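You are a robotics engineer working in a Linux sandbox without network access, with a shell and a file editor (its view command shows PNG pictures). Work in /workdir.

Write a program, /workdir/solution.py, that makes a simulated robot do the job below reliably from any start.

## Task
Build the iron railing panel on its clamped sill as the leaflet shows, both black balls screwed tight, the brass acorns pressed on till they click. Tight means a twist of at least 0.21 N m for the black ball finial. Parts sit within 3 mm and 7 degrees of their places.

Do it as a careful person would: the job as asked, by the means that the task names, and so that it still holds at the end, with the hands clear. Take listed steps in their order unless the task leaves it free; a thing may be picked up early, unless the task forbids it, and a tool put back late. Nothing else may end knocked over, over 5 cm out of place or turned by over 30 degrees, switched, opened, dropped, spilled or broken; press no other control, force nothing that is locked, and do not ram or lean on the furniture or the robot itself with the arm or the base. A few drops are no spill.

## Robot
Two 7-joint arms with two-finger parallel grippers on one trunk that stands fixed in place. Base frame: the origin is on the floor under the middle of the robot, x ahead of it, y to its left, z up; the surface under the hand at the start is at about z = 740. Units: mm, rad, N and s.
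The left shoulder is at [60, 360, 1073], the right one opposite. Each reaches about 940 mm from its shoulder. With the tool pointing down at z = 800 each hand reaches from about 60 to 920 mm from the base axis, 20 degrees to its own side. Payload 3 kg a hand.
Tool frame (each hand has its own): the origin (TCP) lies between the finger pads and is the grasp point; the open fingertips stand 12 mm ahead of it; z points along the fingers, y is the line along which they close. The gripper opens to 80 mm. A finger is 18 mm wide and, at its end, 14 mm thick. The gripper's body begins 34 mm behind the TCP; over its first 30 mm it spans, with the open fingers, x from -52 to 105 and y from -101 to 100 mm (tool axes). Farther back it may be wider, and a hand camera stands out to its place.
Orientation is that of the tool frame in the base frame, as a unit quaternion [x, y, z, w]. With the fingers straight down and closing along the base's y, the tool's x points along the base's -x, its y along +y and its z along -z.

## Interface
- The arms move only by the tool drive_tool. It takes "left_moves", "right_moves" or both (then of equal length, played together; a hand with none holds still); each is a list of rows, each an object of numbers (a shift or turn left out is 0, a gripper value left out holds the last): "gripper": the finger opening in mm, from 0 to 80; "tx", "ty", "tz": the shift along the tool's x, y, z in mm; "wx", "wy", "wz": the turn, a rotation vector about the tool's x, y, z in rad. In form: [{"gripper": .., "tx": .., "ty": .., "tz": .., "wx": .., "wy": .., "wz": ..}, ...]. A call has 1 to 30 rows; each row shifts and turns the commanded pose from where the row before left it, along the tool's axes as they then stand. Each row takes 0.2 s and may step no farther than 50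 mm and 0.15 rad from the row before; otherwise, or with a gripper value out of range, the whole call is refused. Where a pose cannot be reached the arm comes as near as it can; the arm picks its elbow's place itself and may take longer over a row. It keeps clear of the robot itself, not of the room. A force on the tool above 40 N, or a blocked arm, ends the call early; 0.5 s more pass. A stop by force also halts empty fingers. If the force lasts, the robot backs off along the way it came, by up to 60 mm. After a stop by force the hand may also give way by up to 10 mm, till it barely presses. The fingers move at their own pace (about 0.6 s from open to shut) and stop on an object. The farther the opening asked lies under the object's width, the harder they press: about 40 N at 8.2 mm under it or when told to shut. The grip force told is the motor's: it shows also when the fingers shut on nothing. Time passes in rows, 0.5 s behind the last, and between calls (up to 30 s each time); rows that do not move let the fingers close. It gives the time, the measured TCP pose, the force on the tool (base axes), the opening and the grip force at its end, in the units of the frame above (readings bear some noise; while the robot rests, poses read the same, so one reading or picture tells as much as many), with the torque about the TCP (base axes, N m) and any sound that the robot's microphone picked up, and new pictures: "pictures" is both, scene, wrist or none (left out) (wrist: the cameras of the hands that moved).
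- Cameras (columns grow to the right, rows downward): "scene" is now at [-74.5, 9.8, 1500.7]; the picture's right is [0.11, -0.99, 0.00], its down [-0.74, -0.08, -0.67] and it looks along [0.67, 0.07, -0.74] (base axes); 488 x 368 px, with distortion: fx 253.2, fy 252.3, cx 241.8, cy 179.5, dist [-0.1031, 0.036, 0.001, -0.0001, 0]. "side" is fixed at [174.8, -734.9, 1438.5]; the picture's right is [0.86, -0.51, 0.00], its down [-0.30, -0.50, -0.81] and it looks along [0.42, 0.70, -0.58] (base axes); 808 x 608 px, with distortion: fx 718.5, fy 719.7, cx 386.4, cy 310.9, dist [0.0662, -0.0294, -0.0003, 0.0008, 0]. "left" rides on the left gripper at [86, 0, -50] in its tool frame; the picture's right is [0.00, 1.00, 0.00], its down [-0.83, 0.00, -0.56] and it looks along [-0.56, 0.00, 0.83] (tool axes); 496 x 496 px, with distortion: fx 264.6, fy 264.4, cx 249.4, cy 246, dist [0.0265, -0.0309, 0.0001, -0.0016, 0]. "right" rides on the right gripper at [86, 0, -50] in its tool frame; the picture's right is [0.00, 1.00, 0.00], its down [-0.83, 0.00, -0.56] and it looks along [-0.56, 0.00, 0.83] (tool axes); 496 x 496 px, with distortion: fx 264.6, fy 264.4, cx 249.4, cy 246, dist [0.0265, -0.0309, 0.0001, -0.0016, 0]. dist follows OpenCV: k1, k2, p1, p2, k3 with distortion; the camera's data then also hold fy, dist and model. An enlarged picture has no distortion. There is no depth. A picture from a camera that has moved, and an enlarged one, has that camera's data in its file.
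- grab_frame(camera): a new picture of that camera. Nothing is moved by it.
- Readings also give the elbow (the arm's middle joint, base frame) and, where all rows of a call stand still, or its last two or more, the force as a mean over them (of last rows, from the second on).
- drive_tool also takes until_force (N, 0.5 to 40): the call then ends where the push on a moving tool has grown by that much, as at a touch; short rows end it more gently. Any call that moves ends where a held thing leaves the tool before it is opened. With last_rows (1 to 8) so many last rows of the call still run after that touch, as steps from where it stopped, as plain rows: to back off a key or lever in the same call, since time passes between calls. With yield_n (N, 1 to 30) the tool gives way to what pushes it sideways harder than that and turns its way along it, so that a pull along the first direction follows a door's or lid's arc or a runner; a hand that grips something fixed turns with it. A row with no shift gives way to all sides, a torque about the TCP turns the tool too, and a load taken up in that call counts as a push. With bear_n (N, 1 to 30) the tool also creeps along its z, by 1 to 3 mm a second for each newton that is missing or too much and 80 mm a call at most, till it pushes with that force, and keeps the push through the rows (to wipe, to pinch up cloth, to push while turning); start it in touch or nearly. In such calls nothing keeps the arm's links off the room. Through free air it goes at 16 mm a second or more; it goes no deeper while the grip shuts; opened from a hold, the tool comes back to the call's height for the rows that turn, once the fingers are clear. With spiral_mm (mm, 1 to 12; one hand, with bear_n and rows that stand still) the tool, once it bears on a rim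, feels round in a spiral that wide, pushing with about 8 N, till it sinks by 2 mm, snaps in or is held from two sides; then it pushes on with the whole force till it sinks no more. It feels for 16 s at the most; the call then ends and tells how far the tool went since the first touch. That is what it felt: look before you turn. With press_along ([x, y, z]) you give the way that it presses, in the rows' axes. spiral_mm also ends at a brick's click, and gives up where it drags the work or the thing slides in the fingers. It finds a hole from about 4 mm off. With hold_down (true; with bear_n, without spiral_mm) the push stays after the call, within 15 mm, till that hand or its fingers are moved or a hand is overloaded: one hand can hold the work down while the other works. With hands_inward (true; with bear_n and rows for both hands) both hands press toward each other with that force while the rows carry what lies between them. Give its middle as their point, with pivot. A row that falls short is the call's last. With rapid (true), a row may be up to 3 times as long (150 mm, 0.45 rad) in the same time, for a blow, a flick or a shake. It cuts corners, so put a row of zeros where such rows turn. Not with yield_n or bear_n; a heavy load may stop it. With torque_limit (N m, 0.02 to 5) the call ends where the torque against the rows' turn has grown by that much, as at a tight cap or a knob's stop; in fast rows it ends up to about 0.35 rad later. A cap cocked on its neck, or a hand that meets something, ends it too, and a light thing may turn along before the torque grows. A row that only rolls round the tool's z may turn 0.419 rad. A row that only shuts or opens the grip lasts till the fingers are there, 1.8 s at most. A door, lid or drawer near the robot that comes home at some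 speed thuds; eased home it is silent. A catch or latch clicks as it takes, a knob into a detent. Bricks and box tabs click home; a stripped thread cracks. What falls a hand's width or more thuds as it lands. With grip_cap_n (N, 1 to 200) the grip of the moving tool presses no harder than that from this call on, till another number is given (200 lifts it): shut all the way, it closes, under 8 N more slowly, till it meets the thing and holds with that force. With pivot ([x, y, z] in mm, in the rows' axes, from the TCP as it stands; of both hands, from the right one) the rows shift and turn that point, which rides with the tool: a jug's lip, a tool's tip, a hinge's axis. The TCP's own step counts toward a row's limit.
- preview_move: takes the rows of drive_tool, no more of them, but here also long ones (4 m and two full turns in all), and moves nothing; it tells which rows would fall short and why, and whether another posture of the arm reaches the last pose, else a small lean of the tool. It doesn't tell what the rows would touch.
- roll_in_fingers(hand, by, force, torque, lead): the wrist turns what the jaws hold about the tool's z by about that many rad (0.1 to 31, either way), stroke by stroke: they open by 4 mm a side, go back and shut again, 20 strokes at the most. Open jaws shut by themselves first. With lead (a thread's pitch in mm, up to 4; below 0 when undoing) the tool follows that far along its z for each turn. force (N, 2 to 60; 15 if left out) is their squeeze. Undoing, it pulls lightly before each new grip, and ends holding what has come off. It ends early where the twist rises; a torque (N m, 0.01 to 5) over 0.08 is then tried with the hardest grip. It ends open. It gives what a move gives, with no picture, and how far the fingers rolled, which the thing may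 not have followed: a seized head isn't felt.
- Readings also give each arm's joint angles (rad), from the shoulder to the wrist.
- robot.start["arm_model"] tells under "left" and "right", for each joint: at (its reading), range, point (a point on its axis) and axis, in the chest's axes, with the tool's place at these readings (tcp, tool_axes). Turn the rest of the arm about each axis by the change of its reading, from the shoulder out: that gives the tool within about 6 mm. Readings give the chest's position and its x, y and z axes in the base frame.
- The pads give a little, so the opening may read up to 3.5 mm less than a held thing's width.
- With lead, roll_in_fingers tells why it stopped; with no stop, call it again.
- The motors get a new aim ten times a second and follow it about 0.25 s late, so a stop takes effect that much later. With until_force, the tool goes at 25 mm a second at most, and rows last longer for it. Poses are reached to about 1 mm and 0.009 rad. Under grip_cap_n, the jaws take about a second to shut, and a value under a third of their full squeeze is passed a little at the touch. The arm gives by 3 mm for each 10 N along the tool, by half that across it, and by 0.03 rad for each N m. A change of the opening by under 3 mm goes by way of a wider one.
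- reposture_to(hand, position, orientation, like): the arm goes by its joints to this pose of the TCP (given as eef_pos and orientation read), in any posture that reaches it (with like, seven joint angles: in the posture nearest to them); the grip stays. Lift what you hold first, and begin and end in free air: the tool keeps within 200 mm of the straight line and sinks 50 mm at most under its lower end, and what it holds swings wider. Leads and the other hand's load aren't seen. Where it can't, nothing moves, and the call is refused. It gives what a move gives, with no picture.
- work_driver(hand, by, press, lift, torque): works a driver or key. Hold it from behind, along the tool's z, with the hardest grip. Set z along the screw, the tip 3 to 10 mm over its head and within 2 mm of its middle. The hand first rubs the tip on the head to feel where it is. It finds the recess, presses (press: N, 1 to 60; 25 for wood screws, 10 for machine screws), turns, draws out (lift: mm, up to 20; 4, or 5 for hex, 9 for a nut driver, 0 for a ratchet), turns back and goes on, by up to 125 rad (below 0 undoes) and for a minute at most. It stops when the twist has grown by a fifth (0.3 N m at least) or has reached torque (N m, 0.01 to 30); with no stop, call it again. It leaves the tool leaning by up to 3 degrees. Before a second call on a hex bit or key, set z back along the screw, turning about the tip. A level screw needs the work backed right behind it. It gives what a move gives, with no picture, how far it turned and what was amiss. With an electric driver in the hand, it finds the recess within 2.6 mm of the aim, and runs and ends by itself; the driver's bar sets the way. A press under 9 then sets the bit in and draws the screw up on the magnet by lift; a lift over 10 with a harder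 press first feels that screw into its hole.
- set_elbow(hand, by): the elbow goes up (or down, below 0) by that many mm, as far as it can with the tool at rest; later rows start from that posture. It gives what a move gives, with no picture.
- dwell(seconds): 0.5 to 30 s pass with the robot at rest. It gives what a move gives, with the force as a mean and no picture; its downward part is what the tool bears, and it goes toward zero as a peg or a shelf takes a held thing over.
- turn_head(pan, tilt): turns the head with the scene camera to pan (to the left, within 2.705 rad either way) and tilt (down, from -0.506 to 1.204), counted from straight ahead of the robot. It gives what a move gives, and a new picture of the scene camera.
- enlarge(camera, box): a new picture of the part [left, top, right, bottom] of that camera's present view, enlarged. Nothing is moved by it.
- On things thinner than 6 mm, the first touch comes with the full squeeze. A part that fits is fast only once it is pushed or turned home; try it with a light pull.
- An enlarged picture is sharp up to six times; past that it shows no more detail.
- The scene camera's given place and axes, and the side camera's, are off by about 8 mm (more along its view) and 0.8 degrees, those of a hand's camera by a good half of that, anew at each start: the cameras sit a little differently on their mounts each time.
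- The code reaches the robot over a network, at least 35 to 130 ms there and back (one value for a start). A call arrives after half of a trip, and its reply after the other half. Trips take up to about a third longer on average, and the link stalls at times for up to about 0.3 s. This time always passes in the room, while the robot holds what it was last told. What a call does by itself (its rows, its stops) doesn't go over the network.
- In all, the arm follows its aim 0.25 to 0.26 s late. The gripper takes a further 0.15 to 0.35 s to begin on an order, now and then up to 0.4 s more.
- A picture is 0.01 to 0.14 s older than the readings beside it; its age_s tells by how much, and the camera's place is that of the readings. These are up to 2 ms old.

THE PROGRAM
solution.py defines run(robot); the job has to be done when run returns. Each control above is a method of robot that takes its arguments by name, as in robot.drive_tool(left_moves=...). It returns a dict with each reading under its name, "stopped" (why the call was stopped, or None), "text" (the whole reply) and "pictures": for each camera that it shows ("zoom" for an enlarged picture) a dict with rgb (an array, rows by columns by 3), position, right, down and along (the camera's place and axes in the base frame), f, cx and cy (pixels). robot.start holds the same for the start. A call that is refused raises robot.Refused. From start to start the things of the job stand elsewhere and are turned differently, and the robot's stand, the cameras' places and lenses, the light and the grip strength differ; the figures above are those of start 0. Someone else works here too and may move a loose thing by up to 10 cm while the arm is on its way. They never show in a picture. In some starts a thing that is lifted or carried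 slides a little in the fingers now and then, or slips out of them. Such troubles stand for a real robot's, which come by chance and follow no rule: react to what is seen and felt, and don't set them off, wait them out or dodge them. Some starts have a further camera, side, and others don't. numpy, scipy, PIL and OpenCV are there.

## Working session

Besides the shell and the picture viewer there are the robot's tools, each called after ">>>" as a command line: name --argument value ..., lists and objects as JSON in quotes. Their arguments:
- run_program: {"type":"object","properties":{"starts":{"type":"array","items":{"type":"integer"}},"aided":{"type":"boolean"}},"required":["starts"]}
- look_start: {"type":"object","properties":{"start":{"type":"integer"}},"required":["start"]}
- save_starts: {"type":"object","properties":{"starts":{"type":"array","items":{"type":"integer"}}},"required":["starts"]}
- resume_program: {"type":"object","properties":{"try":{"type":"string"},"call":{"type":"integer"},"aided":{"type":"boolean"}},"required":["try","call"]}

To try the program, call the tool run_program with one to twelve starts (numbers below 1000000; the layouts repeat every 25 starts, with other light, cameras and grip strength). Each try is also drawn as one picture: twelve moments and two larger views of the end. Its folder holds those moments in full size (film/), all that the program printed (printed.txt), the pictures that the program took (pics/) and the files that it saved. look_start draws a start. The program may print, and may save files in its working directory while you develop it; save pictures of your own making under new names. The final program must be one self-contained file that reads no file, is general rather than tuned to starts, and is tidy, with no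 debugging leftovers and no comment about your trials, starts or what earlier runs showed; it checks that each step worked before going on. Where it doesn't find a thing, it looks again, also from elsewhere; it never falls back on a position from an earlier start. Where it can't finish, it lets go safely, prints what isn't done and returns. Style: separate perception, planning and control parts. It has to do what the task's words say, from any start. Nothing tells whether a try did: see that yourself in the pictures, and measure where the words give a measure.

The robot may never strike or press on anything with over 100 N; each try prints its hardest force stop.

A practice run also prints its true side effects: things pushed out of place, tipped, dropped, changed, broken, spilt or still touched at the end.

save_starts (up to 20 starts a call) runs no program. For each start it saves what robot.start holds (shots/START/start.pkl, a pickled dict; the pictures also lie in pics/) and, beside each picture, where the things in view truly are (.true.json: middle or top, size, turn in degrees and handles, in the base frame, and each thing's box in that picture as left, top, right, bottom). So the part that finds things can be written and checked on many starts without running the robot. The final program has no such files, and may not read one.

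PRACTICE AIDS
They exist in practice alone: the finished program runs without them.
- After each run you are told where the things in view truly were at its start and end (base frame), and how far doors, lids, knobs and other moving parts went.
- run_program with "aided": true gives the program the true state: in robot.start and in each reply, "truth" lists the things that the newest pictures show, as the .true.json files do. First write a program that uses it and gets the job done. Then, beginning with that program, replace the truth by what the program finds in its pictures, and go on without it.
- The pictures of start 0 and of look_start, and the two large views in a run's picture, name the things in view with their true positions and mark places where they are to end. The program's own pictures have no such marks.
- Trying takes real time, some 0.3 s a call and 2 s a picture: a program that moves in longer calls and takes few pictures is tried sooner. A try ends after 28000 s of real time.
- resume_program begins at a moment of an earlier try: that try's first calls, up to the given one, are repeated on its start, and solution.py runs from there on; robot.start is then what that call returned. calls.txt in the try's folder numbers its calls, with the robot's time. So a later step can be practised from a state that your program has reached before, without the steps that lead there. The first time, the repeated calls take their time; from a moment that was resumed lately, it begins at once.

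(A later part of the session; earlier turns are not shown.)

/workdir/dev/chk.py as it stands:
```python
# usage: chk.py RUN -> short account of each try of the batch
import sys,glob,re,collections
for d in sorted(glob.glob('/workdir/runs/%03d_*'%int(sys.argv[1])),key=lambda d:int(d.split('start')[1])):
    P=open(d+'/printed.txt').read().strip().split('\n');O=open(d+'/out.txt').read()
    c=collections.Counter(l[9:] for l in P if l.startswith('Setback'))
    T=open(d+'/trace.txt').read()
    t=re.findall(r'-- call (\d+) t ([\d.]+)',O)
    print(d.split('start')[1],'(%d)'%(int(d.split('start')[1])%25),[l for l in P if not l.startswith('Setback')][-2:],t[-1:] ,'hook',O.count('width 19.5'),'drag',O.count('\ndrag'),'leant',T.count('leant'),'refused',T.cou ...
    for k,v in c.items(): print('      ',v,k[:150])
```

>>> run_program --starts '[127,133,134,120,123,125,128,131,135,137,140,144]'

```text
start 127: the program ran to its end; ended at 1899 s after 1027 calls; force stops 0; side effects: none; picture: runs/036_start127/film.png
truly, at the start (base frame, mm): twisted bar middle [555.0, 365.0, 835.0], turned -90.0 degrees; twisted bar middle [555.0, 305.0, 835.0], turned -90.0 degrees; twisted bar middle [555.0, 245.0, 835.0], turned -90.0 degrees; plain end post middle [455.0, 335.0, 834.0], turned -90.0 degrees; plain end post middle [455.0, 275.0, 834.0], turned -90.0 degrees; heart scroll middle [471.0, -42.0, 753.0], turned -150.0 degrees; heart scroll middle [320.0, -437.0, 748.0], turned 14.0 degrees; heart scroll middle [405.0, -374.0, 748.0], turned -2.0 degrees; heart scroll middle [658.0, -86.0, 748.0], turned -3.0 degrees; punched top rail middle [355.0, -27.0, 756.0], turned -94.0 degrees; black ball finial middle [575.0, 125.0, 759.0], turned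 -103.0 degrees; black ball finial middle [672.0, 244.0, 759.0], turned -176.0 degrees; brass acorn finial middle [477.0, -250.0, 761.0], turned 172.0 degrees; brass acorn finial middle [605.0, -234.0, 761.0], turned 132.0 degrees; brass acorn finial middle [777.0, -279.0, 761.0], turned 38.0 degrees; leaflet middle [830.0, -8.0, 873.0], turned -94.0 degrees
truly, at the end (base frame, mm): twisted bar middle [515.0, 45.0, 836.0], turned -90.0 degrees; twisted bar middle [515.0, -31.0, 836.0], turned -90.0 degrees; twisted bar middle [515.0, -105.0, 836.0], turned -90.0 degrees; plain end post middle [515.0, 120.0, 835.0], turned -90.0 degrees; plain end post middle [515.0, -180.0, 835.0], turned -90.0 degrees; heart scroll middle [515.0, 8.0, 793.0], turned -90.0 degrees; heart scroll middle [515.0, -68.0, 793.0], turned -90.0 degrees; heart scroll middle [515.0, -143.0, 793.0], turned -90.0 degrees; heart scroll middle [515.0, 83.0, 793.0], turned 90.0 degrees; punched top rail middle [515.0, -31.0, 908.0], turned -90.0 degrees; black ball finial middle [515.0, 120.0, 931.0], turned -131.0 degrees; black ball finial middle [515.0, -180.0, 931.0], turned 139.0 degrees; brass acorn finial middle [515.0, -105.0, 934.0], turned 14.0 degrees; brass acorn finial middle [515.0, -31.0, 934.0], turned 110.0 degrees; brass acorn finial middle [515.0, 45.0, 934.0], turned 38.0 degrees
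Setback: the ball has slipped in the left hand.
Setback: the left arm was stopped: stopped (left hand): the held thing left the tool; the commanded pose is now the measured one.
Setback: the next ball had to be searched for.
The panel is built.

start 133: the program ran to its end; ended at 1637 s after 846 calls; force stops 0; side effects: none; picture: runs/036_start133/film.png
truly, at the start (base frame, mm): twisted bar middle [605.0, 415.0, 835.0], turned -90.0 degrees; twisted bar middle [605.0, 355.0, 835.0], turned -90.0 degrees; twisted bar middle [605.0, 295.0, 835.0], turned -90.0 degrees; plain end post middle [505.0, 385.0, 834.0], turned -90.0 degrees; plain end post middle [505.0, 325.0, 834.0], turned -90.0 degrees; heart scroll middle [730.0, -400.0, 748.0], turned -60.0 degrees; heart scroll middle [574.0, -435.0, 757.0], turned -110.0 degrees; heart scroll middle [629.0, 19.0, 750.0], turned -47.0 degrees; heart scroll middle [409.0, -397.0, 748.0], turned -178.0 degrees; punched top rail middle [441.0, -26.0, 756.0], turned -99.0 degrees; black ball finial middle [778.0, 303.0, 759.0], turned 111.0 degrees; black ball finial middle [390.0, 255.0, 759.0], turned 67.0 degrees; brass acorn finial middle [640.0, -117.0, 761.0], turned 70.0 degrees; brass acorn finial middle [425.0, -285.0, 761.0], turned -65.0 degrees; brass acorn finial middle [370.0, -114.0, 761.0], turned -83.0 degrees; leaflet middle [837.0, -62.0, 873.0], turned -77.0 degrees
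truly, at the end (base frame, mm): twisted bar middle [565.0, 94.0, 836.0], turned -90.0 degrees; twisted bar middle [565.0, 20.0, 836.0], turned -91.0 degrees; twisted bar middle [565.0, -55.0, 836.0], turned -90.0 degrees; plain end post middle [566.0, 170.0, 835.0], turned -91.0 degrees; plain end post middle [565.0, -130.0, 835.0], turned -90.0 degrees; heart scroll middle [565.0, 58.0, 793.0], turned 90.0 degrees; heart scroll middle [565.0, -93.0, 793.0], turned 90.0 degrees; heart scroll middle [565.0, -18.0, 793.0], turned 90.0 degrees; heart scroll middle [565.0, 132.0, 793.0], turned 90.0 degrees; punched top rail middle [566.0, 20.0, 908.0], turned -90.0 degrees; black ball finial middle [566.0, 170.0, 931.0], turned 137.0 degrees; black ball finial middle [565.0, -130.0, 931.0], turned 49.0 degrees; brass acorn finial middle [565.0, -55.0, 934.0], turned 48.0 degrees; brass acorn finial middle [565.0, 94.0, 934.0], turned -65.0 degrees; brass acorn finial middle [565.0, 20.0, 934.0], turned -106.0 degrees
The panel is built.

start 134: the program ran to its end; ended at 1651 s after 879 calls; force stops 0; side effects: none; picture: runs/036_start134/film.png
truly, at the start (base frame, mm): twisted bar middle [505.0, 365.0, 835.0], turned -90.0 degrees; twisted bar middle [505.0, 305.0, 835.0], turned -90.0 degrees; twisted bar middle [505.0, 245.0, 835.0], turned -90.0 degrees; plain end post middle [405.0, 335.0, 834.0], turned -90.0 degrees; plain end post middle [405.0, 275.0, 834.0], turned -90.0 degrees; heart scroll middle [513.0, -23.0, 752.0], turned 19.0 degrees; heart scroll middle [265.0, -238.0, 748.0], turned 92.0 degrees; heart scroll middle [471.0, -281.0, 765.0], turned 11.0 degrees; heart scroll middle [430.0, -199.0, 756.0], turned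 -12.0 degrees; punched top rail middle [322.0, 82.0, 756.0], turned -86.0 degrees; black ball finial middle [585.0, 168.0, 759.0], turned 10.0 degrees; black ball finial middle [677.0, 289.0, 759.0], turned -177.0 degrees; brass acorn finial middle [289.0, -457.0, 761.0], turned -174.0 degrees; brass acorn finial middle [340.0, -342.0, 761.0], turned 132.0 degrees; brass acorn finial middle [725.0, -296.0, 761.0], turned 115.0 degrees; leaflet middle [773.0, 8.0, 873.0], turned -89.0 degrees
truly, at the end (base frame, mm): twisted bar middle [465.0, 45.0, 836.0], turned -90.0 degrees; twisted bar middle [465.0, -105.0, 836.0], turned -91.0 degrees; twisted bar middle [465.0, -30.0, 836.0], turned -91.0 degrees; plain end post middle [465.0, 120.0, 835.0], turned -91.0 degrees; plain end post middle [465.0, -180.0, 835.0], turned -91.0 degrees; heart scroll middle [465.0, 7.0, 793.0], turned -90.0 degrees; heart scroll middle [465.0, -68.0, 793.0], turned 90.0 degrees; heart scroll middle [465.0, -142.0, 793.0], turned -90.0 degrees; heart scroll middle [465.0, 82.0, 793.0], turned -90.0 degrees; punched top rail middle [466.0, -31.0, 908.0], turned -90.0 degrees; black ball finial middle [466.0, -180.0, 931.0], turned -42.0 degrees; black ball finial middle [465.0, 120.0, 931.0], turned -177.0 degrees; brass acorn finial middle [465.0, 45.0, 934.0], turned 29.0 degrees; brass acorn finial middle [465.0, -105.0, 934.0], turned 109.0 degrees; brass acorn finial middle [465.0, -30.0, 934.0], turned 93.0 degrees
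The panel is built.

start 120: the program ran to its end; ended at 1636 s after 861 calls; force stops 0; side effects: none; picture: runs/036_start120/film.png
truly, at the start (base frame, mm): twisted bar middle [605.0, 315.0, 835.0], turned -90.0 degrees; twisted bar middle [605.0, 255.0, 835.0], turned -90.0 degrees; twisted bar middle [605.0, 195.0, 835.0], turned -90.0 degrees; plain end post middle [505.0, 285.0, 834.0], turned -90.0 degrees; plain end post middle [505.0, 225.0, 834.0], turned -90.0 degrees; heart scroll middle [453.0, -419.0, 748.0], turned -87.0 degrees; heart scroll middle [364.0, -203.0, 748.0], turned 171.0 degrees; heart scroll middle [507.0, -197.0, 750.0], turned 34.0 degrees; heart scroll middle [765.0, -410.0, 748.0], turned -80.0 degrees; punched top rail middle [425.0, -80.0, 756.0], turned -90.0 degrees; black ball finial middle [355.0, 60.0, 759.0], turned -106.0 degrees; black ball finial middle [769.0, 281.0, 759.0], turned 48.0 degrees; brass acorn finial middle [632.0, -235.0, 761.0], turned 32.0 degrees; brass acorn finial middle [360.0, -507.0, 761.0], turned -39.0 degrees; brass acorn finial middle [400.0, -327.0, 761.0], turned 22.0 degrees; leaflet middle [855.0, -42.0, 873.0], turned -86.0 degrees
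truly, at the end (base frame, mm): twisted bar middle [565.0, -5.0, 836.0], turned -90.0 degrees; twisted bar middle [565.0, -81.0, 836.0], turned -90.0 degrees; twisted bar middle [565.0, -156.0, 836.0], turned -90.0 degrees; plain end post middle [565.0, -230.0, 835.0], turned -91.0 degrees; plain end post middle [565.0, 69.0, 835.0], turned -90.0 degrees; heart scroll middle [565.0, 32.0, 793.0], turned 90.0 degrees; heart scroll middle [565.0, -42.0, 793.0], turned -90.0 degrees; heart scroll middle [564.0, -118.0, 793.0], turned -90.0 degrees; heart scroll middle [565.0, -193.0, 793.0], turned -90.0 degrees; punched top rail middle [566.0, -80.0, 908.0], turned -90.0 degrees; black ball finial middle [565.0, -230.0, 931.0], turned -134.0 degrees; black ball finial middle [565.0, 69.0, 931.0], turned 4.0 degrees; brass acorn finial middle [565.0, -5.0, 934.0], turned -125.0 degrees; brass acorn finial middle [565.0, -81.0, 934.0], turned 164.0 degrees; brass acorn finial middle [565.0, -156.0, 934.0], turned 0.0 degrees
The panel is built.

start 123: the program ran to its end; ended at 1708 s after 891 calls; force stops 0; side effects: none; picture: runs/036_start123/film.png
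truly, at the start (base frame, mm): twisted bar middle [605.0, 415.0, 835.0], turned -90.0 degrees; twisted bar middle [605.0, 355.0, 835.0], turned -90.0 degrees; twisted bar middle [605.0, 295.0, 835.0], turned -90.0 degrees; plain end post middle [505.0, 385.0, 834.0], turned -90.0 degrees; plain end post middle [505.0, 325.0, 834.0], turned -90.0 degrees; heart scroll middle [458.0, -231.0, 748.0], turned -63.0 degrees; heart scroll middle [517.0, -430.0, 752.0], turned 140.0 degrees; heart scroll middle [791.0, -201.0, 748.0], turned 143.0 degrees; heart scroll middle [510.0, -501.0, 748.0], turned -9.0 degrees; punched top rail middle [469.0, 19.0, 744.0], turned -90.0 degrees; black ball finial middle [691.0, 300.0, 759.0], turned 83.0 degrees; black ball finial middle [657.0, 75.0, 759.0], turned 128.0 degrees; brass acorn finial middle [369.0, -363.0, 761.0], turned 81.0 degrees; brass acorn finial middle [716.0, -331.0, 761.0], turned 105.0 degrees; brass acorn finial middle [466.0, -337.0, 761.0], turned -146.0 degrees; leaflet middle [869.0, 90.0, 873.0], turned -98.0 degrees
truly, at the end (base frame, mm): twisted bar middle [565.0, 95.0, 836.0], turned -90.0 degrees; twisted bar middle [565.0, 20.0, 836.0], turned -90.0 degrees; twisted bar middle [565.0, -55.0, 836.0], turned -90.0 degrees; plain end post middle [565.0, 170.0, 835.0], turned -90.0 degrees; plain end post middle [565.0, -130.0, 835.0], turned -90.0 degrees; heart scroll middle [565.0, 133.0, 793.0], turned 90.0 degrees; heart scroll middle [565.0, -18.0, 793.0], turned -90.0 degrees; heart scroll middle [565.0, 58.0, 793.0], turned 90.0 degrees; heart scroll middle [565.0, -93.0, 793.0], turned -90.0 degrees; punched top rail middle [565.0, 20.0, 908.0], turned -90.0 degrees; black ball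 finial middle [565.0, -130.0, 931.0], turned 48.0 degrees; black ball finial middle [565.0, 170.0, 931.0], turned 138.0 degrees; brass acorn finial middle [565.0, 95.0, 934.0], turned 81.0 degrees; brass acorn finial middle [565.0, 20.0, 934.0], turned -53.0 degrees; brass acorn finial middle [565.0, -55.0, 934.0], turned 56.0 degrees
Setback: the scroll is no longer where it was.
The panel is built.

start 125: the program ran to its end; ended at 1726 s after 895 calls; force stops 0; side effects: none; picture: runs/036_start125/film.png
truly, at the start (base frame, mm): twisted bar middle [655.0, 465.0, 835.0], turned -90.0 degrees; twisted bar middle [655.0, 405.0, 835.0], turned -90.0 degrees; twisted bar middle [655.0, 345.0, 835.0], turned -90.0 degrees; plain end post middle [555.0, 435.0, 834.0], turned -90.0 degrees; plain end post middle [555.0, 375.0, 834.0], turned -90.0 degrees; heart scroll middle [853.0, -306.0, 748.0], turned -61.0 degrees; heart scroll middle [436.0, -194.0, 748.0], turned -52.0 degrees; heart scroll middle [558.0, -127.0, 752.0], turned -127.0 degrees; heart scroll middle [798.0, -180.0, 748.0], turned 91.0 degrees; punched top rail middle [500.0, 105.0, 751.0], turned -105.0 degrees; black ball finial middle [479.0, 543.0, 759.0], turned 129.0 degrees; black ball finial middle [737.0, 218.0, 759.0], turned 40.0 degrees; brass acorn finial middle [631.0, -409.0, 761.0], turned -78.0 degrees; brass acorn finial middle [667.0, -33.0, 761.0], turned -64.0 degrees; brass acorn finial middle [745.0, -95.0, 761.0], turned 165.0 degrees
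truly, at the end (base frame, mm): twisted bar middle [615.0, -5.0, 836.0], turned -90.0 degrees; twisted bar middle [615.0, 145.0, 836.0], turned -90.0 degrees; twisted bar middle [615.0, 70.0, 836.0], turned -90.0 degrees; plain end post middle [616.0, 220.0, 835.0], turned -90.0 degrees; plain end post middle [616.0, -80.0, 835.0], turned -91.0 degrees; heart scroll middle [615.0, 33.0, 793.0], turned -90.0 degrees; heart scroll middle [615.0, 183.0, 793.0], turned 90.0 degrees; heart scroll middle [615.0, -42.0, 793.0], turned 90.0 degrees; heart scroll middle [615.0, 107.0, 793.0], turned 90.0 degrees; punched top rail middle [616.0, 71.0, 908.0], turned -90.0 degrees; black ball finial middle [616.0, 220.0, 931.0], turned 138.0 degrees; black ball finial middle [616.0, -80.0, 931.0], turned 6.0 degrees; brass acorn finial middle [615.0, 145.0, 934.0], turned -102.0 degrees; brass acorn finial middle [615.0, -5.0, 934.0], turned -176.0 degrees; brass acorn finial middle [615.0, 70.0, 934.0], turned 7.0 degrees
Setback: the scroll has slipped in the right hand.
The panel is built.

start 128: the program ran to its end; ended at 1742 s after 941 calls; force stops 0; side effects: none; picture: runs/036_start128/film.png
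truly, at the start (base frame, mm): twisted bar middle [605.0, 465.0, 835.0], turned -90.0 degrees; twisted bar middle [605.0, 405.0, 835.0], turned -90.0 degrees; twisted bar middle [605.0, 345.0, 835.0], turned -90.0 degrees; plain end post middle [505.0, 435.0, 834.0], turned -90.0 degrees; plain end post middle [505.0, 375.0, 834.0], turned -90.0 degrees; heart scroll middle [352.0, -65.0, 748.0], turned -90.0 degrees; heart scroll middle [841.0, -280.0, 748.0], turned -3.0 degrees; heart scroll middle [520.0, -29.0, 760.0], turned 64.0 degrees; heart scroll middle [439.0, -391.0, 748.0], turned 96.0 degrees; punched top rail middle [462.0, 56.0, 752.0], turned -100.0 degrees; black ball finial middle [739.0, 404.0, 759.0], turned 18.0 degrees; black ball finial middle [366.0, 282.0, 759.0], turned -106.0 degrees; brass acorn finial middle [482.0, -187.0, 761.0], turned -158.0 degrees; brass acorn finial middle [415.0, -260.0, 761.0], turned -47.0 degrees; brass acorn finial middle [662.0, -261.0, 761.0], turned 99.0 degrees; leaflet middle [843.0, 56.0, 873.0], turned -95.0 degrees
truly, at the end (base frame, mm): twisted bar middle [565.0, 145.0, 836.0], turned -90.0 degrees; twisted bar middle [565.0, 70.0, 836.0], turned -91.0 degrees; twisted bar middle [565.0, -5.0, 836.0], turned -90.0 degrees; plain end post middle [565.0, -80.0, 835.0], turned -91.0 degrees; plain end post middle [565.0, 220.0, 835.0], turned -90.0 degrees; heart scroll middle [565.0, 33.0, 793.0], turned -90.0 degrees; heart scroll middle [565.0, -43.0, 793.0], turned 90.0 degrees; heart scroll middle [565.0, 183.0, 793.0], turned 90.0 degrees; heart scroll middle [565.0, 107.0, 793.0], turned 90.0 degrees; punched top rail middle [565.0, 70.0, 908.0], turned -90.0 degrees; black ball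 finial middle [565.0, 220.0, 931.0], turned 3.0 degrees; black ball finial middle [565.0, -80.0, 931.0], turned 4.0 degrees; brass acorn finial middle [565.0, -5.0, 934.0], turned -177.0 degrees; brass acorn finial middle [565.0, 145.0, 934.0], turned -96.0 degrees; brass acorn finial middle [565.0, 70.0, 934.0], turned -13.0 degrees
Setback: the acorn has slipped in the right hand.
Setback: the acorn has slipped in the left hand.
The panel is built.

start 131: the program ran to its end; ended at 1672 s after 887 calls; force stops 0; side effects: none; picture: runs/036_start131/film.png
truly, at the start (base frame, mm): twisted bar middle [605.0, 415.0, 835.0], turned -90.0 degrees; twisted bar middle [605.0, 355.0, 835.0], turned -90.0 degrees; twisted bar middle [605.0, 295.0, 835.0], turned -90.0 degrees; plain end post middle [505.0, 385.0, 834.0], turned -90.0 degrees; plain end post middle [505.0, 325.0, 834.0], turned -90.0 degrees; heart scroll middle [499.0, -10.0, 748.0], turned -8.0 degrees; heart scroll middle [472.0, -214.0, 748.0], turned -100.0 degrees; heart scroll middle [480.0, -388.0, 748.0], turned 138.0 degrees; heart scroll middle [459.0, -482.0, 748.0], turned 53.0 degrees; punched top rail middle [425.0, 20.0, 756.0], turned -90.0 degrees; black ball finial middle [621.0, 115.0, 759.0], turned 129.0 degrees; black ball finial middle [474.0, 140.0, 759.0], turned 175.0 degrees; brass acorn finial middle [365.0, 68.0, 761.0], turned 8.0 degrees; brass acorn finial middle [514.0, -74.0, 761.0], turned -119.0 degrees; brass acorn finial middle [371.0, -84.0, 761.0], turned 123.0 degrees; leaflet middle [842.0, -79.0, 873.0], turned -83.0 degrees
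truly, at the end (base frame, mm): twisted bar middle [565.0, 19.0, 836.0], turned 180.0 degrees; twisted bar middle [565.0, 94.0, 836.0], turned -90.0 degrees; twisted bar middle [565.0, -55.0, 836.0], turned -90.0 degrees; plain end post middle [566.0, 170.0, 835.0], turned -90.0 degrees; plain end post middle [565.0, -130.0, 835.0], turned -91.0 degrees; heart scroll middle [565.0, -17.0, 793.0], turned 90.0 degrees; heart scroll middle [565.0, -92.0, 793.0], turned -90.0 degrees; heart scroll middle [565.0, 58.0, 793.0], turned 90.0 degrees; heart scroll middle [565.0, 133.0, 793.0], turned 90.0 degrees; punched top rail middle [566.0, 20.0, 908.0], turned -90.0 degrees; black ball finial middle [566.0, 170.0, 931.0], turned 138.0 degrees; black ball finial middle [565.0, -130.0, 931.0], turned 138.0 degrees; brass acorn finial middle [565.0, 94.0, 934.0], turned 31.0 degrees; brass acorn finial middle [565.0, -55.0, 934.0], turned 128.0 degrees; brass acorn finial middle [565.0, 19.0, 934.0], turned 101.0 degrees
Setback: the bar has slipped in the left hand.
The panel is built.

start 135: the program ran to its end; ended at 1828 s after 950 calls; force stops 0; side effects: none; picture: runs/036_start135/film.png
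truly, at the start (base frame, mm): twisted bar middle [555.0, 415.0, 835.0], turned -90.0 degrees; twisted bar middle [555.0, 355.0, 835.0], turned -90.0 degrees; twisted bar middle [555.0, 295.0, 835.0], turned -90.0 degrees; plain end post middle [455.0, 385.0, 834.0], turned -90.0 degrees; plain end post middle [455.0, 325.0, 834.0], turned -90.0 degrees; heart scroll middle [576.0, -109.0, 750.0], turned -127.0 degrees; heart scroll middle [422.0, -281.0, 748.0], turned -12.0 degrees; heart scroll middle [332.0, 35.0, 748.0], turned -5.0 degrees; heart scroll middle [313.0, -283.0, 748.0], turned -51.0 degrees; punched top rail middle [412.0, 50.0, 753.0], turned -93.0 degrees; black ball finial middle [468.0, 124.0, 759.0], turned 55.0 degrees; black ball finial middle [662.0, 73.0, 759.0], turned -97.0 degrees; brass acorn finial middle [666.0, -167.0, 761.0], turned 153.0 degrees; brass acorn finial middle [470.0, -486.0, 761.0], turned -135.0 degrees; brass acorn finial middle [311.0, -110.0, 761.0], turned -89.0 degrees; leaflet middle [822.0, -48.0, 873.0], turned -85.0 degrees
truly, at the end (base frame, mm): twisted bar middle [515.0, 20.0, 836.0], turned -90.0 degrees; twisted bar middle [515.0, 95.0, 836.0], turned -90.0 degrees; twisted bar middle [515.0, -56.0, 836.0], turned -90.0 degrees; plain end post middle [515.0, 170.0, 835.0], turned -91.0 degrees; plain end post middle [515.0, -130.0, 835.0], turned -91.0 degrees; heart scroll middle [515.0, 58.0, 793.0], turned 90.0 degrees; heart scroll middle [515.0, -92.0, 793.0], turned -90.0 degrees; heart scroll middle [515.0, 132.0, 793.0], turned -90.0 degrees; heart scroll middle [515.0, -18.0, 793.0], turned -90.0 degrees; punched top rail middle [515.0, 20.0, 908.0], turned -90.0 degrees; black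 ball finial middle [515.0, 170.0, 931.0], turned 48.0 degrees; black ball finial middle [515.0, -130.0, 931.0], turned -132.0 degrees; brass acorn finial middle [515.0, -56.0, 934.0], turned 130.0 degrees; brass acorn finial middle [515.0, 95.0, 934.0], turned 67.0 degrees; brass acorn finial middle [515.0, 20.0, 934.0], turned -111.0 degrees
Setback: the rail is no longer where it was.
Setback: the rail is no longer where it was.
Setback: no free way for the left arm.
The panel is built.

start 137: the program ran to its end; ended at 1630 s after 845 calls; force stops 0; side effects: none; picture: runs/036_start137/film.png
truly, at the start (base frame, mm): twisted bar middle [655.0, 465.0, 835.0], turned -90.0 degrees; twisted bar middle [655.0, 405.0, 835.0], turned -90.0 degrees; twisted bar middle [655.0, 345.0, 835.0], turned -90.0 degrees; plain end post middle [555.0, 435.0, 834.0], turned -90.0 degrees; plain end post middle [555.0, 375.0, 834.0], turned -90.0 degrees; heart scroll middle [796.0, -248.0, 748.0], turned 20.0 degrees; heart scroll middle [677.0, -24.0, 750.0], turned -99.0 degrees; heart scroll middle [483.0, -447.0, 748.0], turned -59.0 degrees; heart scroll middle [400.0, -121.0, 748.0], turned 94.0 degrees; punched top rail middle [477.0, 178.0, 756.0], turned -91.0 degrees; black ball finial middle [423.0, 212.0, 759.0], turned 135.0 degrees; black ball finial middle [690.0, 583.0, 759.0], turned 170.0 degrees; brass acorn finial middle [623.0, -429.0, 761.0], turned 46.0 degrees; brass acorn finial middle [741.0, -116.0, 761.0], turned -152.0 degrees; brass acorn finial middle [567.0, -422.0, 761.0], turned 86.0 degrees; leaflet middle [897.0, 128.0, 873.0], turned -83.0 degrees
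truly, at the end (base frame, mm): twisted bar middle [615.0, 70.0, 836.0], turned -90.0 degrees; twisted bar middle [615.0, 145.0, 836.0], turned -90.0 degrees; twisted bar middle [615.0, -5.0, 836.0], turned -90.0 degrees; plain end post middle [615.0, 220.0, 835.0], turned -90.0 degrees; plain end post middle [615.0, -80.0, 835.0], turned -90.0 degrees; heart scroll middle [615.0, 107.0, 793.0], turned 90.0 degrees; heart scroll middle [615.0, 32.0, 793.0], turned 90.0 degrees; heart scroll middle [615.0, 183.0, 793.0], turned 90.0 degrees; heart scroll middle [615.0, -42.0, 793.0], turned -90.0 degrees; punched top rail middle [615.0, 69.0, 908.0], turned -90.0 degrees; black ball finial middle [615.0, -80.0, 931.0], turned 93.0 degrees; black ball finial middle [615.0, 220.0, 931.0], turned -177.0 degrees; brass acorn finial middle [615.0, 145.0, 934.0], turned -112.0 degrees; brass acorn finial middle [615.0, -6.0, 934.0], turned -174.0 degrees; brass acorn finial middle [615.0, 70.0, 934.0], turned -71.0 degrees
The panel is built.

start 140: the program ran to its end; ended at 1729 s after 897 calls; force stops 0; side effects: none; picture: runs/036_start140/film.png
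truly, at the start (base frame, mm): twisted bar middle [555.0, 365.0, 835.0], turned -90.0 degrees; twisted bar middle [555.0, 305.0, 835.0], turned -90.0 degrees; twisted bar middle [555.0, 245.0, 835.0], turned -90.0 degrees; plain end post middle [455.0, 335.0, 834.0], turned -90.0 degrees; plain end post middle [455.0, 275.0, 834.0], turned -90.0 degrees; heart scroll middle [671.0, -186.0, 748.0], turned -179.0 degrees; heart scroll middle [433.0, -294.0, 748.0], turned 151.0 degrees; heart scroll middle [618.0, -32.0, 748.0], turned -19.0 degrees; heart scroll middle [499.0, -479.0, 749.0], turned 123.0 degrees; punched top rail middle [392.0, -28.0, 756.0], turned -91.0 degrees; black ball finial middle [353.0, 300.0, 759.0], turned -11.0 degrees; black ball finial middle [368.0, 426.0, 759.0], turned -1.0 degrees; brass acorn finial middle [624.0, -488.0, 761.0], turned -9.0 degrees; brass acorn finial middle [648.0, -300.0, 761.0], turned -64.0 degrees; brass acorn finial middle [340.0, -85.0, 761.0], turned 141.0 degrees; leaflet middle [833.0, 26.0, 873.0], turned -92.0 degrees
truly, at the end (base frame, mm): twisted bar middle [515.0, 45.0, 836.0], turned -90.0 degrees; twisted bar middle [515.0, -30.0, 836.0], turned -90.0 degrees; twisted bar middle [515.0, -105.0, 836.0], turned -90.0 degrees; plain end post middle [515.0, -180.0, 835.0], turned -90.0 degrees; plain end post middle [515.0, 120.0, 835.0], turned -90.0 degrees; heart scroll middle [515.0, -143.0, 793.0], turned -90.0 degrees; heart scroll middle [515.0, 8.0, 793.0], turned 90.0 degrees; heart scroll middle [515.0, 82.0, 793.0], turned -90.0 degrees; heart scroll middle [515.0, -67.0, 793.0], turned -90.0 degrees; punched top rail middle [515.0, -31.0, 908.0], turned -90.0 degrees; black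 ball finial middle [515.0, -180.0, 931.0], turned 92.0 degrees; black ball finial middle [515.0, 120.0, 931.0], turned 93.0 degrees; brass acorn finial middle [515.0, 45.0, 934.0], turned -9.0 degrees; brass acorn finial middle [515.0, -30.0, 934.0], turned 139.0 degrees; brass acorn finial middle [515.0, -105.0, 934.0], turned 118.0 degrees
The panel is built.

start 144: the program ran to its end; ended at 1856 s after 971 calls; force stops 0; side effects: none; picture: runs/036_start144/film.png
truly, at the start (base frame, mm): twisted bar middle [605.0, 365.0, 835.0], turned -90.0 degrees; twisted bar middle [605.0, 305.0, 835.0], turned -90.0 degrees; twisted bar middle [605.0, 245.0, 835.0], turned -90.0 degrees; plain end post middle [505.0, 335.0, 834.0], turned -90.0 degrees; plain end post middle [505.0, 275.0, 834.0], turned -90.0 degrees; heart scroll middle [427.0, -470.0, 748.0], turned 22.0 degrees; heart scroll middle [765.0, -334.0, 748.0], turned -103.0 degrees; heart scroll middle [431.0, -423.0, 748.0], turned 50.0 degrees; heart scroll middle [730.0, -462.0, 748.0], turned 157.0 degrees; punched top rail middle [479.0, -116.0, 744.0], turned -93.0 degrees; black ball finial middle [631.0, 3.0, 759.0], turned 178.0 degrees; black ball finial middle [643.0, 447.0, 759.0], turned 142.0 degrees; brass acorn finial middle [657.0, -103.0, 761.0], turned -160.0 degrees; brass acorn finial middle [532.0, -502.0, 761.0], turned -103.0 degrees; brass acorn finial middle [695.0, -200.0, 761.0], turned 147.0 degrees; leaflet middle [849.0, -25.0, 873.0], turned -93.0 degrees
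truly, at the end (base frame, mm): twisted bar middle [565.0, 45.0, 836.0], turned -90.0 degrees; twisted bar middle [565.0, -30.0, 836.0], turned -90.0 degrees; twisted bar middle [565.0, -105.0, 836.0], turned -90.0 degrees; plain end post middle [566.0, 120.0, 835.0], turned -91.0 degrees; plain end post middle [566.0, -180.0, 835.0], turned -90.0 degrees; heart scroll middle [565.0, 7.0, 793.0], turned 90.0 degrees; heart scroll middle [565.0, -68.0, 793.0], turned 90.0 degrees; heart scroll middle [565.0, -142.0, 793.0], turned 90.0 degrees; heart scroll middle [565.0, 83.0, 793.0], turned 90.0 degrees; punched top rail middle [566.0, -31.0, 908.0], turned -90.0 degrees; black ball finial middle [566.0, -180.0, 931.0], turned -133.0 degrees; black ball finial middle [566.0, 120.0, 931.0], turned 136.0 degrees; brass acorn finial middle [565.0, -30.0, 934.0], turned 43.0 degrees; brass acorn finial middle [565.0, 45.0, 934.0], turned 4.0 degrees; brass acorn finial middle [565.0, -105.0, 934.0], turned 124.0 degrees
Setback: the acorn is no longer where it was.
The panel is built.
```

```bash
cd /workdir; python3 dev/chk.py 36; grep -n "rail\|TROUBLE" runs/036_start135/out.txt | cut -c1-190 | head -40; grep -h "twists" runs/036_*/out.txt | cut -c1-220
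```

```text
120 (20) ['The panel is built.'] [('861', '1635.7')] hook 0 drag 0 leant 0 refused 0 thud 0 Traceback 0
123 (23) ['The panel is built.'] [('891', '1707.5')] hook 1 drag 0 leant 0 refused 5 thud 0 Traceback 0
       1 the scroll is no longer where it was.
125 (0) ['The panel is built.'] [('895', '1726.4')] hook 0 drag 0 leant 0 refused 0 thud 1 Traceback 0
       1 the scroll has slipped in the right hand.
127 (2) ['The panel is built.'] [('1027', '1898.8')] hook 1 drag 0 leant 0 refused 0 thud 1 Traceback 0
       1 the ball has slipped in the left hand.
       1 the left arm was stopped: stopped (left hand): the held thing left the tool; the commanded pose is now the measured one.
       1 the next ball had to be searched for.
128 (3) ['The panel is built.'] [('941', '1741.7')] hook 0 drag 0 leant 0 refused 0 thud 0 Traceback 0
       1 the acorn has slipped in the right hand.
       1 the acorn has slipped in the left hand.
131 (6) ['The panel is built.'] [('887', '1672.4')] hook 0 drag 0 leant 0 refused 0 thud 0 Traceback 0
       1 the bar has slipped in the left hand.
133 (8) ['The panel is built.'] [('846', '1636.9')] hook 0 drag 0 leant 0 refused 2 thud 0 Traceback 0
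134 (9) ['The panel is built.'] [('879', '1651.2')] hook 1 drag 0 leant 0 refused 11 thud 0 Traceback 0
135 (10) ['The panel is built.'] [('950', '1827.8')] hook 0 drag 1 leant 0 refused 12 thud 0 Traceback 0
       2 the rail is no longer where it was.
       1 no free way for the left arm.
137 (12) ['The panel is built.'] [('845', '1630.3')] hook 0 drag 0 leant 0 refused 0 thud 0 Traceback 0
140 (15) ['The panel is built.'] [('897', '1728.8')] hook 0 drag 0 leant 0 refused 0 thud 0 Traceback 0
144 (19) ['The panel is built.'] [('971', '1856.3')] hook 0 drag 0 leant 0 refused 2 thud 0 Traceback 0
       1 the acorn is no longer where it was.
11:  found? rail [-103.13   30.74   11.34] 0.48 0.89
31:inspect rail [30, 31, 32] 0.91 0.89 [-103.19   30.74   13.97] (1.861112178130425, 0.4760286868805879)
32:drag rail [-103.19   30.74   13.97] [ 16.65 -18.65   0.  ] [ 0.8 -0.4  0.3] lean 0.00
34:inspect rail [33, 34, 35] 0.97 0.76 [-84.55   6.53   4.  ] (11.516534567746694, 0.4827535637582356)
36:transfer rail [-84.55   6.53   4.  ] -> table [ 10. 500.   4.] left width 25 cost 5.03 leans 0.00 0.00
37:still there rail 36 0.34 0.86 3.8
38:TROUBLE the rail is no longer where it was 145 
40:inspect rail [37, 38, 39] 0.96 0.82 [-84.57  15.18   4.  ] (8.648871825406099, 0.0007083408802464552)
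41:transfer rail [-84.57  15.18   4.  ] -> table [110. 500.   4.] left width 25 cost 5.71 leans 0.00 0.00
42:still there rail 40 0.34 0.95 4.7
43:TROUBLE the rail is no longer where it was 162 
45:inspect rail [41, 42, 43] 0.96 0.98 [-84.79  20.05   4.  ] (4.873869973969089, 0.00040211728331402866)
46:transfer rail [-84.79  20.05   4.  ] -> table [ 10. 500.   4.] left width 25 cost 4.70 leans 0.00 0.00
47:still there rail 44 0.35 0.93 1.7
48:grip rail left short -0.0 gap 24.8 of 25.0 [ 0.5 -0.5  0.3] lean 0.00
49:set down rail [ 10. 500.   4.] short 0.2
50:inspect rail [45, 46, 47] 0.91 0.96 [ 10.51 500.46   4.  ] (0.68673959186078, 0.005383678274886513)
78:TROUBLE no free way for the left arm 336 
139:transfer rail [ 10.51 500.46   4.  ] -> seat [  0.    0.  167.8] left width 25 cost 0.82 leans 0.00 0.00
140:still there rail 116 0.25 0.94 0.4
141:grip rail left short -0.0 gap 24.7 of 25.0 [1.3 0.2 0.5] lean 0.00
142:held rail [117, 118] 0.37 0.85 slide [-0.15 -0.09  1.08] turn [ 0.   -0.86  0.37]
143:rail before [-0.5  0.  -5.1] [ 0.02 -0.02 -0.01]
144:rail short -0.7 [ 0.5 -0.1 -3.1] [0.01 0.03 0.  ] [ 0.33  0.56 -0.68]
145:seated? rail [119, 120] 0.42 0.99 [ 0.31  1.28 -0.53] lean 0.004
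216:review [162, 163] [('scroll', '0.48 0.99'), ('scroll', '0.59 0.99'), ('scroll', '0.58 0.99'), ('scroll', '0.48 0.97'), ('bar', '0.16 0.82'), ('bar', '0.13 0.90'), ('bar', '0.17 0.89'), (
  twists [-0.7  0.2 -0.6] [0.   0.11 0.14 0.17 0.14 0.19 0.23 0.25 0.21 0.18 0.25 0.18 0.33 0.23 0.3  0.37]
  twists [-1.  -0.3  0.9] [0.   0.1  0.17 0.17 0.21 0.16 0.23 0.24 0.24 0.23 0.27 0.3  0.29 0.42]
  twists [-0.7 -0.4 -2.8] [0.   0.12 0.18 0.15 0.21 0.16 0.22 0.18 0.18 0.25 0.22 0.21 0.26 0.28 0.28 0.38]
  twists [-0.2 -1.2 -3.3] [0.   0.1  0.16 0.15 0.18 0.18 0.18 0.25 0.21 0.24 0.29 0.33 0.34]
  twists [-1.8  1.6  0.6] [0.   0.14 0.14 0.18 0.21 0.21 0.26 0.21 0.18 0.1  0.18 0.23 0.22 0.26 0.2  0.29 0.23 0.3  0.26 0.32 0.29 0.34]
  twists [ 0.   1.3 -0.5] [0.   0.12 0.15 0.17 0.21 0.14 0.25 0.25 0.24 0.21 0.26 0.26 0.31 0.22 0.24 0.18 0.19 0.24 0.12 0.27 0.3  0.36]
  twists [1.  0.  2.5] [0.   0.1  0.13 0.13 0.12 0.14 0.2  0.17 0.22 0.21 0.22 0.23 0.13 0.13 0.11 0.11 0.22 0.18 0.28 0.2  0.24 0.25 0.27 0.2  0.31 0.27 0.23 0.24 0.19 0.21 0.13 0.12 0.23
  twists [0.8 1.6 0. ] [0.   0.12 0.13 0.15 0.14 0.18 0.24 0.23 0.19 0.23 0.24 0.28 0.24 0.22 0.24 0.24 0.18 0.14 0.12 0.13 0.21 0.19 0.2  0.28 0.34 0.31]
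  twists [-1.  -4.   0.6] [0.   0.1  0.11 0.12 0.16 0.15 0.22 0.17 0.27 0.2  0.19 0.28 0.28 0.35]
  twists [-0.6  0.4  1.1] [0.   0.15 0.13 0.17 0.15 0.19 0.17 0.21 0.22 0.31 0.26 0.3  0.29 0.25 0.34 0.38]
  twists [-0.7 -0.7 -0.5] [0.   0.14 0.14 0.18 0.21 0.18 0.24 0.26 0.27 0.22 0.25 0.27 0.34 0.41]
  twists [-2.5 -0.2 -0.6] [0.   0.14 0.18 0.16 0.22 0.19 0.22 0.2  0.26 0.23 0.29 0.29 0.25 0.37]
  twists [-0.2 -0.4 -0.7] [0.   0.14 0.13 0.15 0.18 0.15 0.22 0.23 0.21 0.19 0.22 0.26 0.28 0.31 0.31]
  twists [-0.2 -0.6 -3.3] [0.   0.16 0.16 0.13 0.15 0.24 0.2  0.17 0.23 0.28 0.28 0.32 0.32]
  twists [-1.  -2.8 -0.5] [0.   0.17 0.15 0.12 0.14 0.15 0.15 0.27 0.22 0.26 0.26 0.27 0.28 0.34 0.32]
  twists [-0.7 -1.4 -0.2] [0.   0.14 0.13 0.14 0.18 0.19 0.19 0.25 0.25 0.25 0.26 0.32 0.28 0.35]
  twists [-2.1  0.1 -0.6] [0.   0.13 0.19 0.2  0.23 0.25 0.17 0.26 0.2  0.28 0.28 0.27 0.33 0.39]
  twists [ 0.3 -0.3  0.4] [0.   0.17 0.08 0.19 0.18 0.26 0.18 0.2  0.23 0.23 0.3  0.36 0.31]
  twists [-0.2  0.  -3.3] [0.   0.15 0.13 0.15 0.18 0.17 0.18 0.2  0.16 0.2  0.1  0.24 0.17 0.25 0.25 0.28 0.34 0.27 0.29]
  twists [ 0.4  0.2 -3.1] [0.   0.13 0.15 0.22 0.17 0.15 0.21 0.27 0.24 0.29 0.23 0.23 0.29 0.23 0.22 0.22 0.15 0.26 0.22 0.31 0.31 0.33]
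  twists [-1.5  0.8 -2.4] [0.   0.15 0.17 0.17 0.2  0.16 0.22 0.23 0.2  0.22 0.23 0.23 0.31 0.28 0.29 0.31 0.25 0.43]
  twists [-0.2 -0.2 -0.2] [0.   0.16 0.12 0.16 0.19 0.15 0.2  0.24 0.23 0.25 0.32 0.25 0.37]
  twists [-2.2 -0.1 -0.3] [0.   0.1  0.13 0.14 0.18 0.16 0.16 0.2  0.26 0.27 0.15 0.24 0.3  0.28 0.29 0.4 ]
  twists [-0.9  0.8  2.4] [0.   0.11 0.16 0.19 0.21 0.25 0.24 0.25 0.26 0.3  0.24 0.34 0.38]
```

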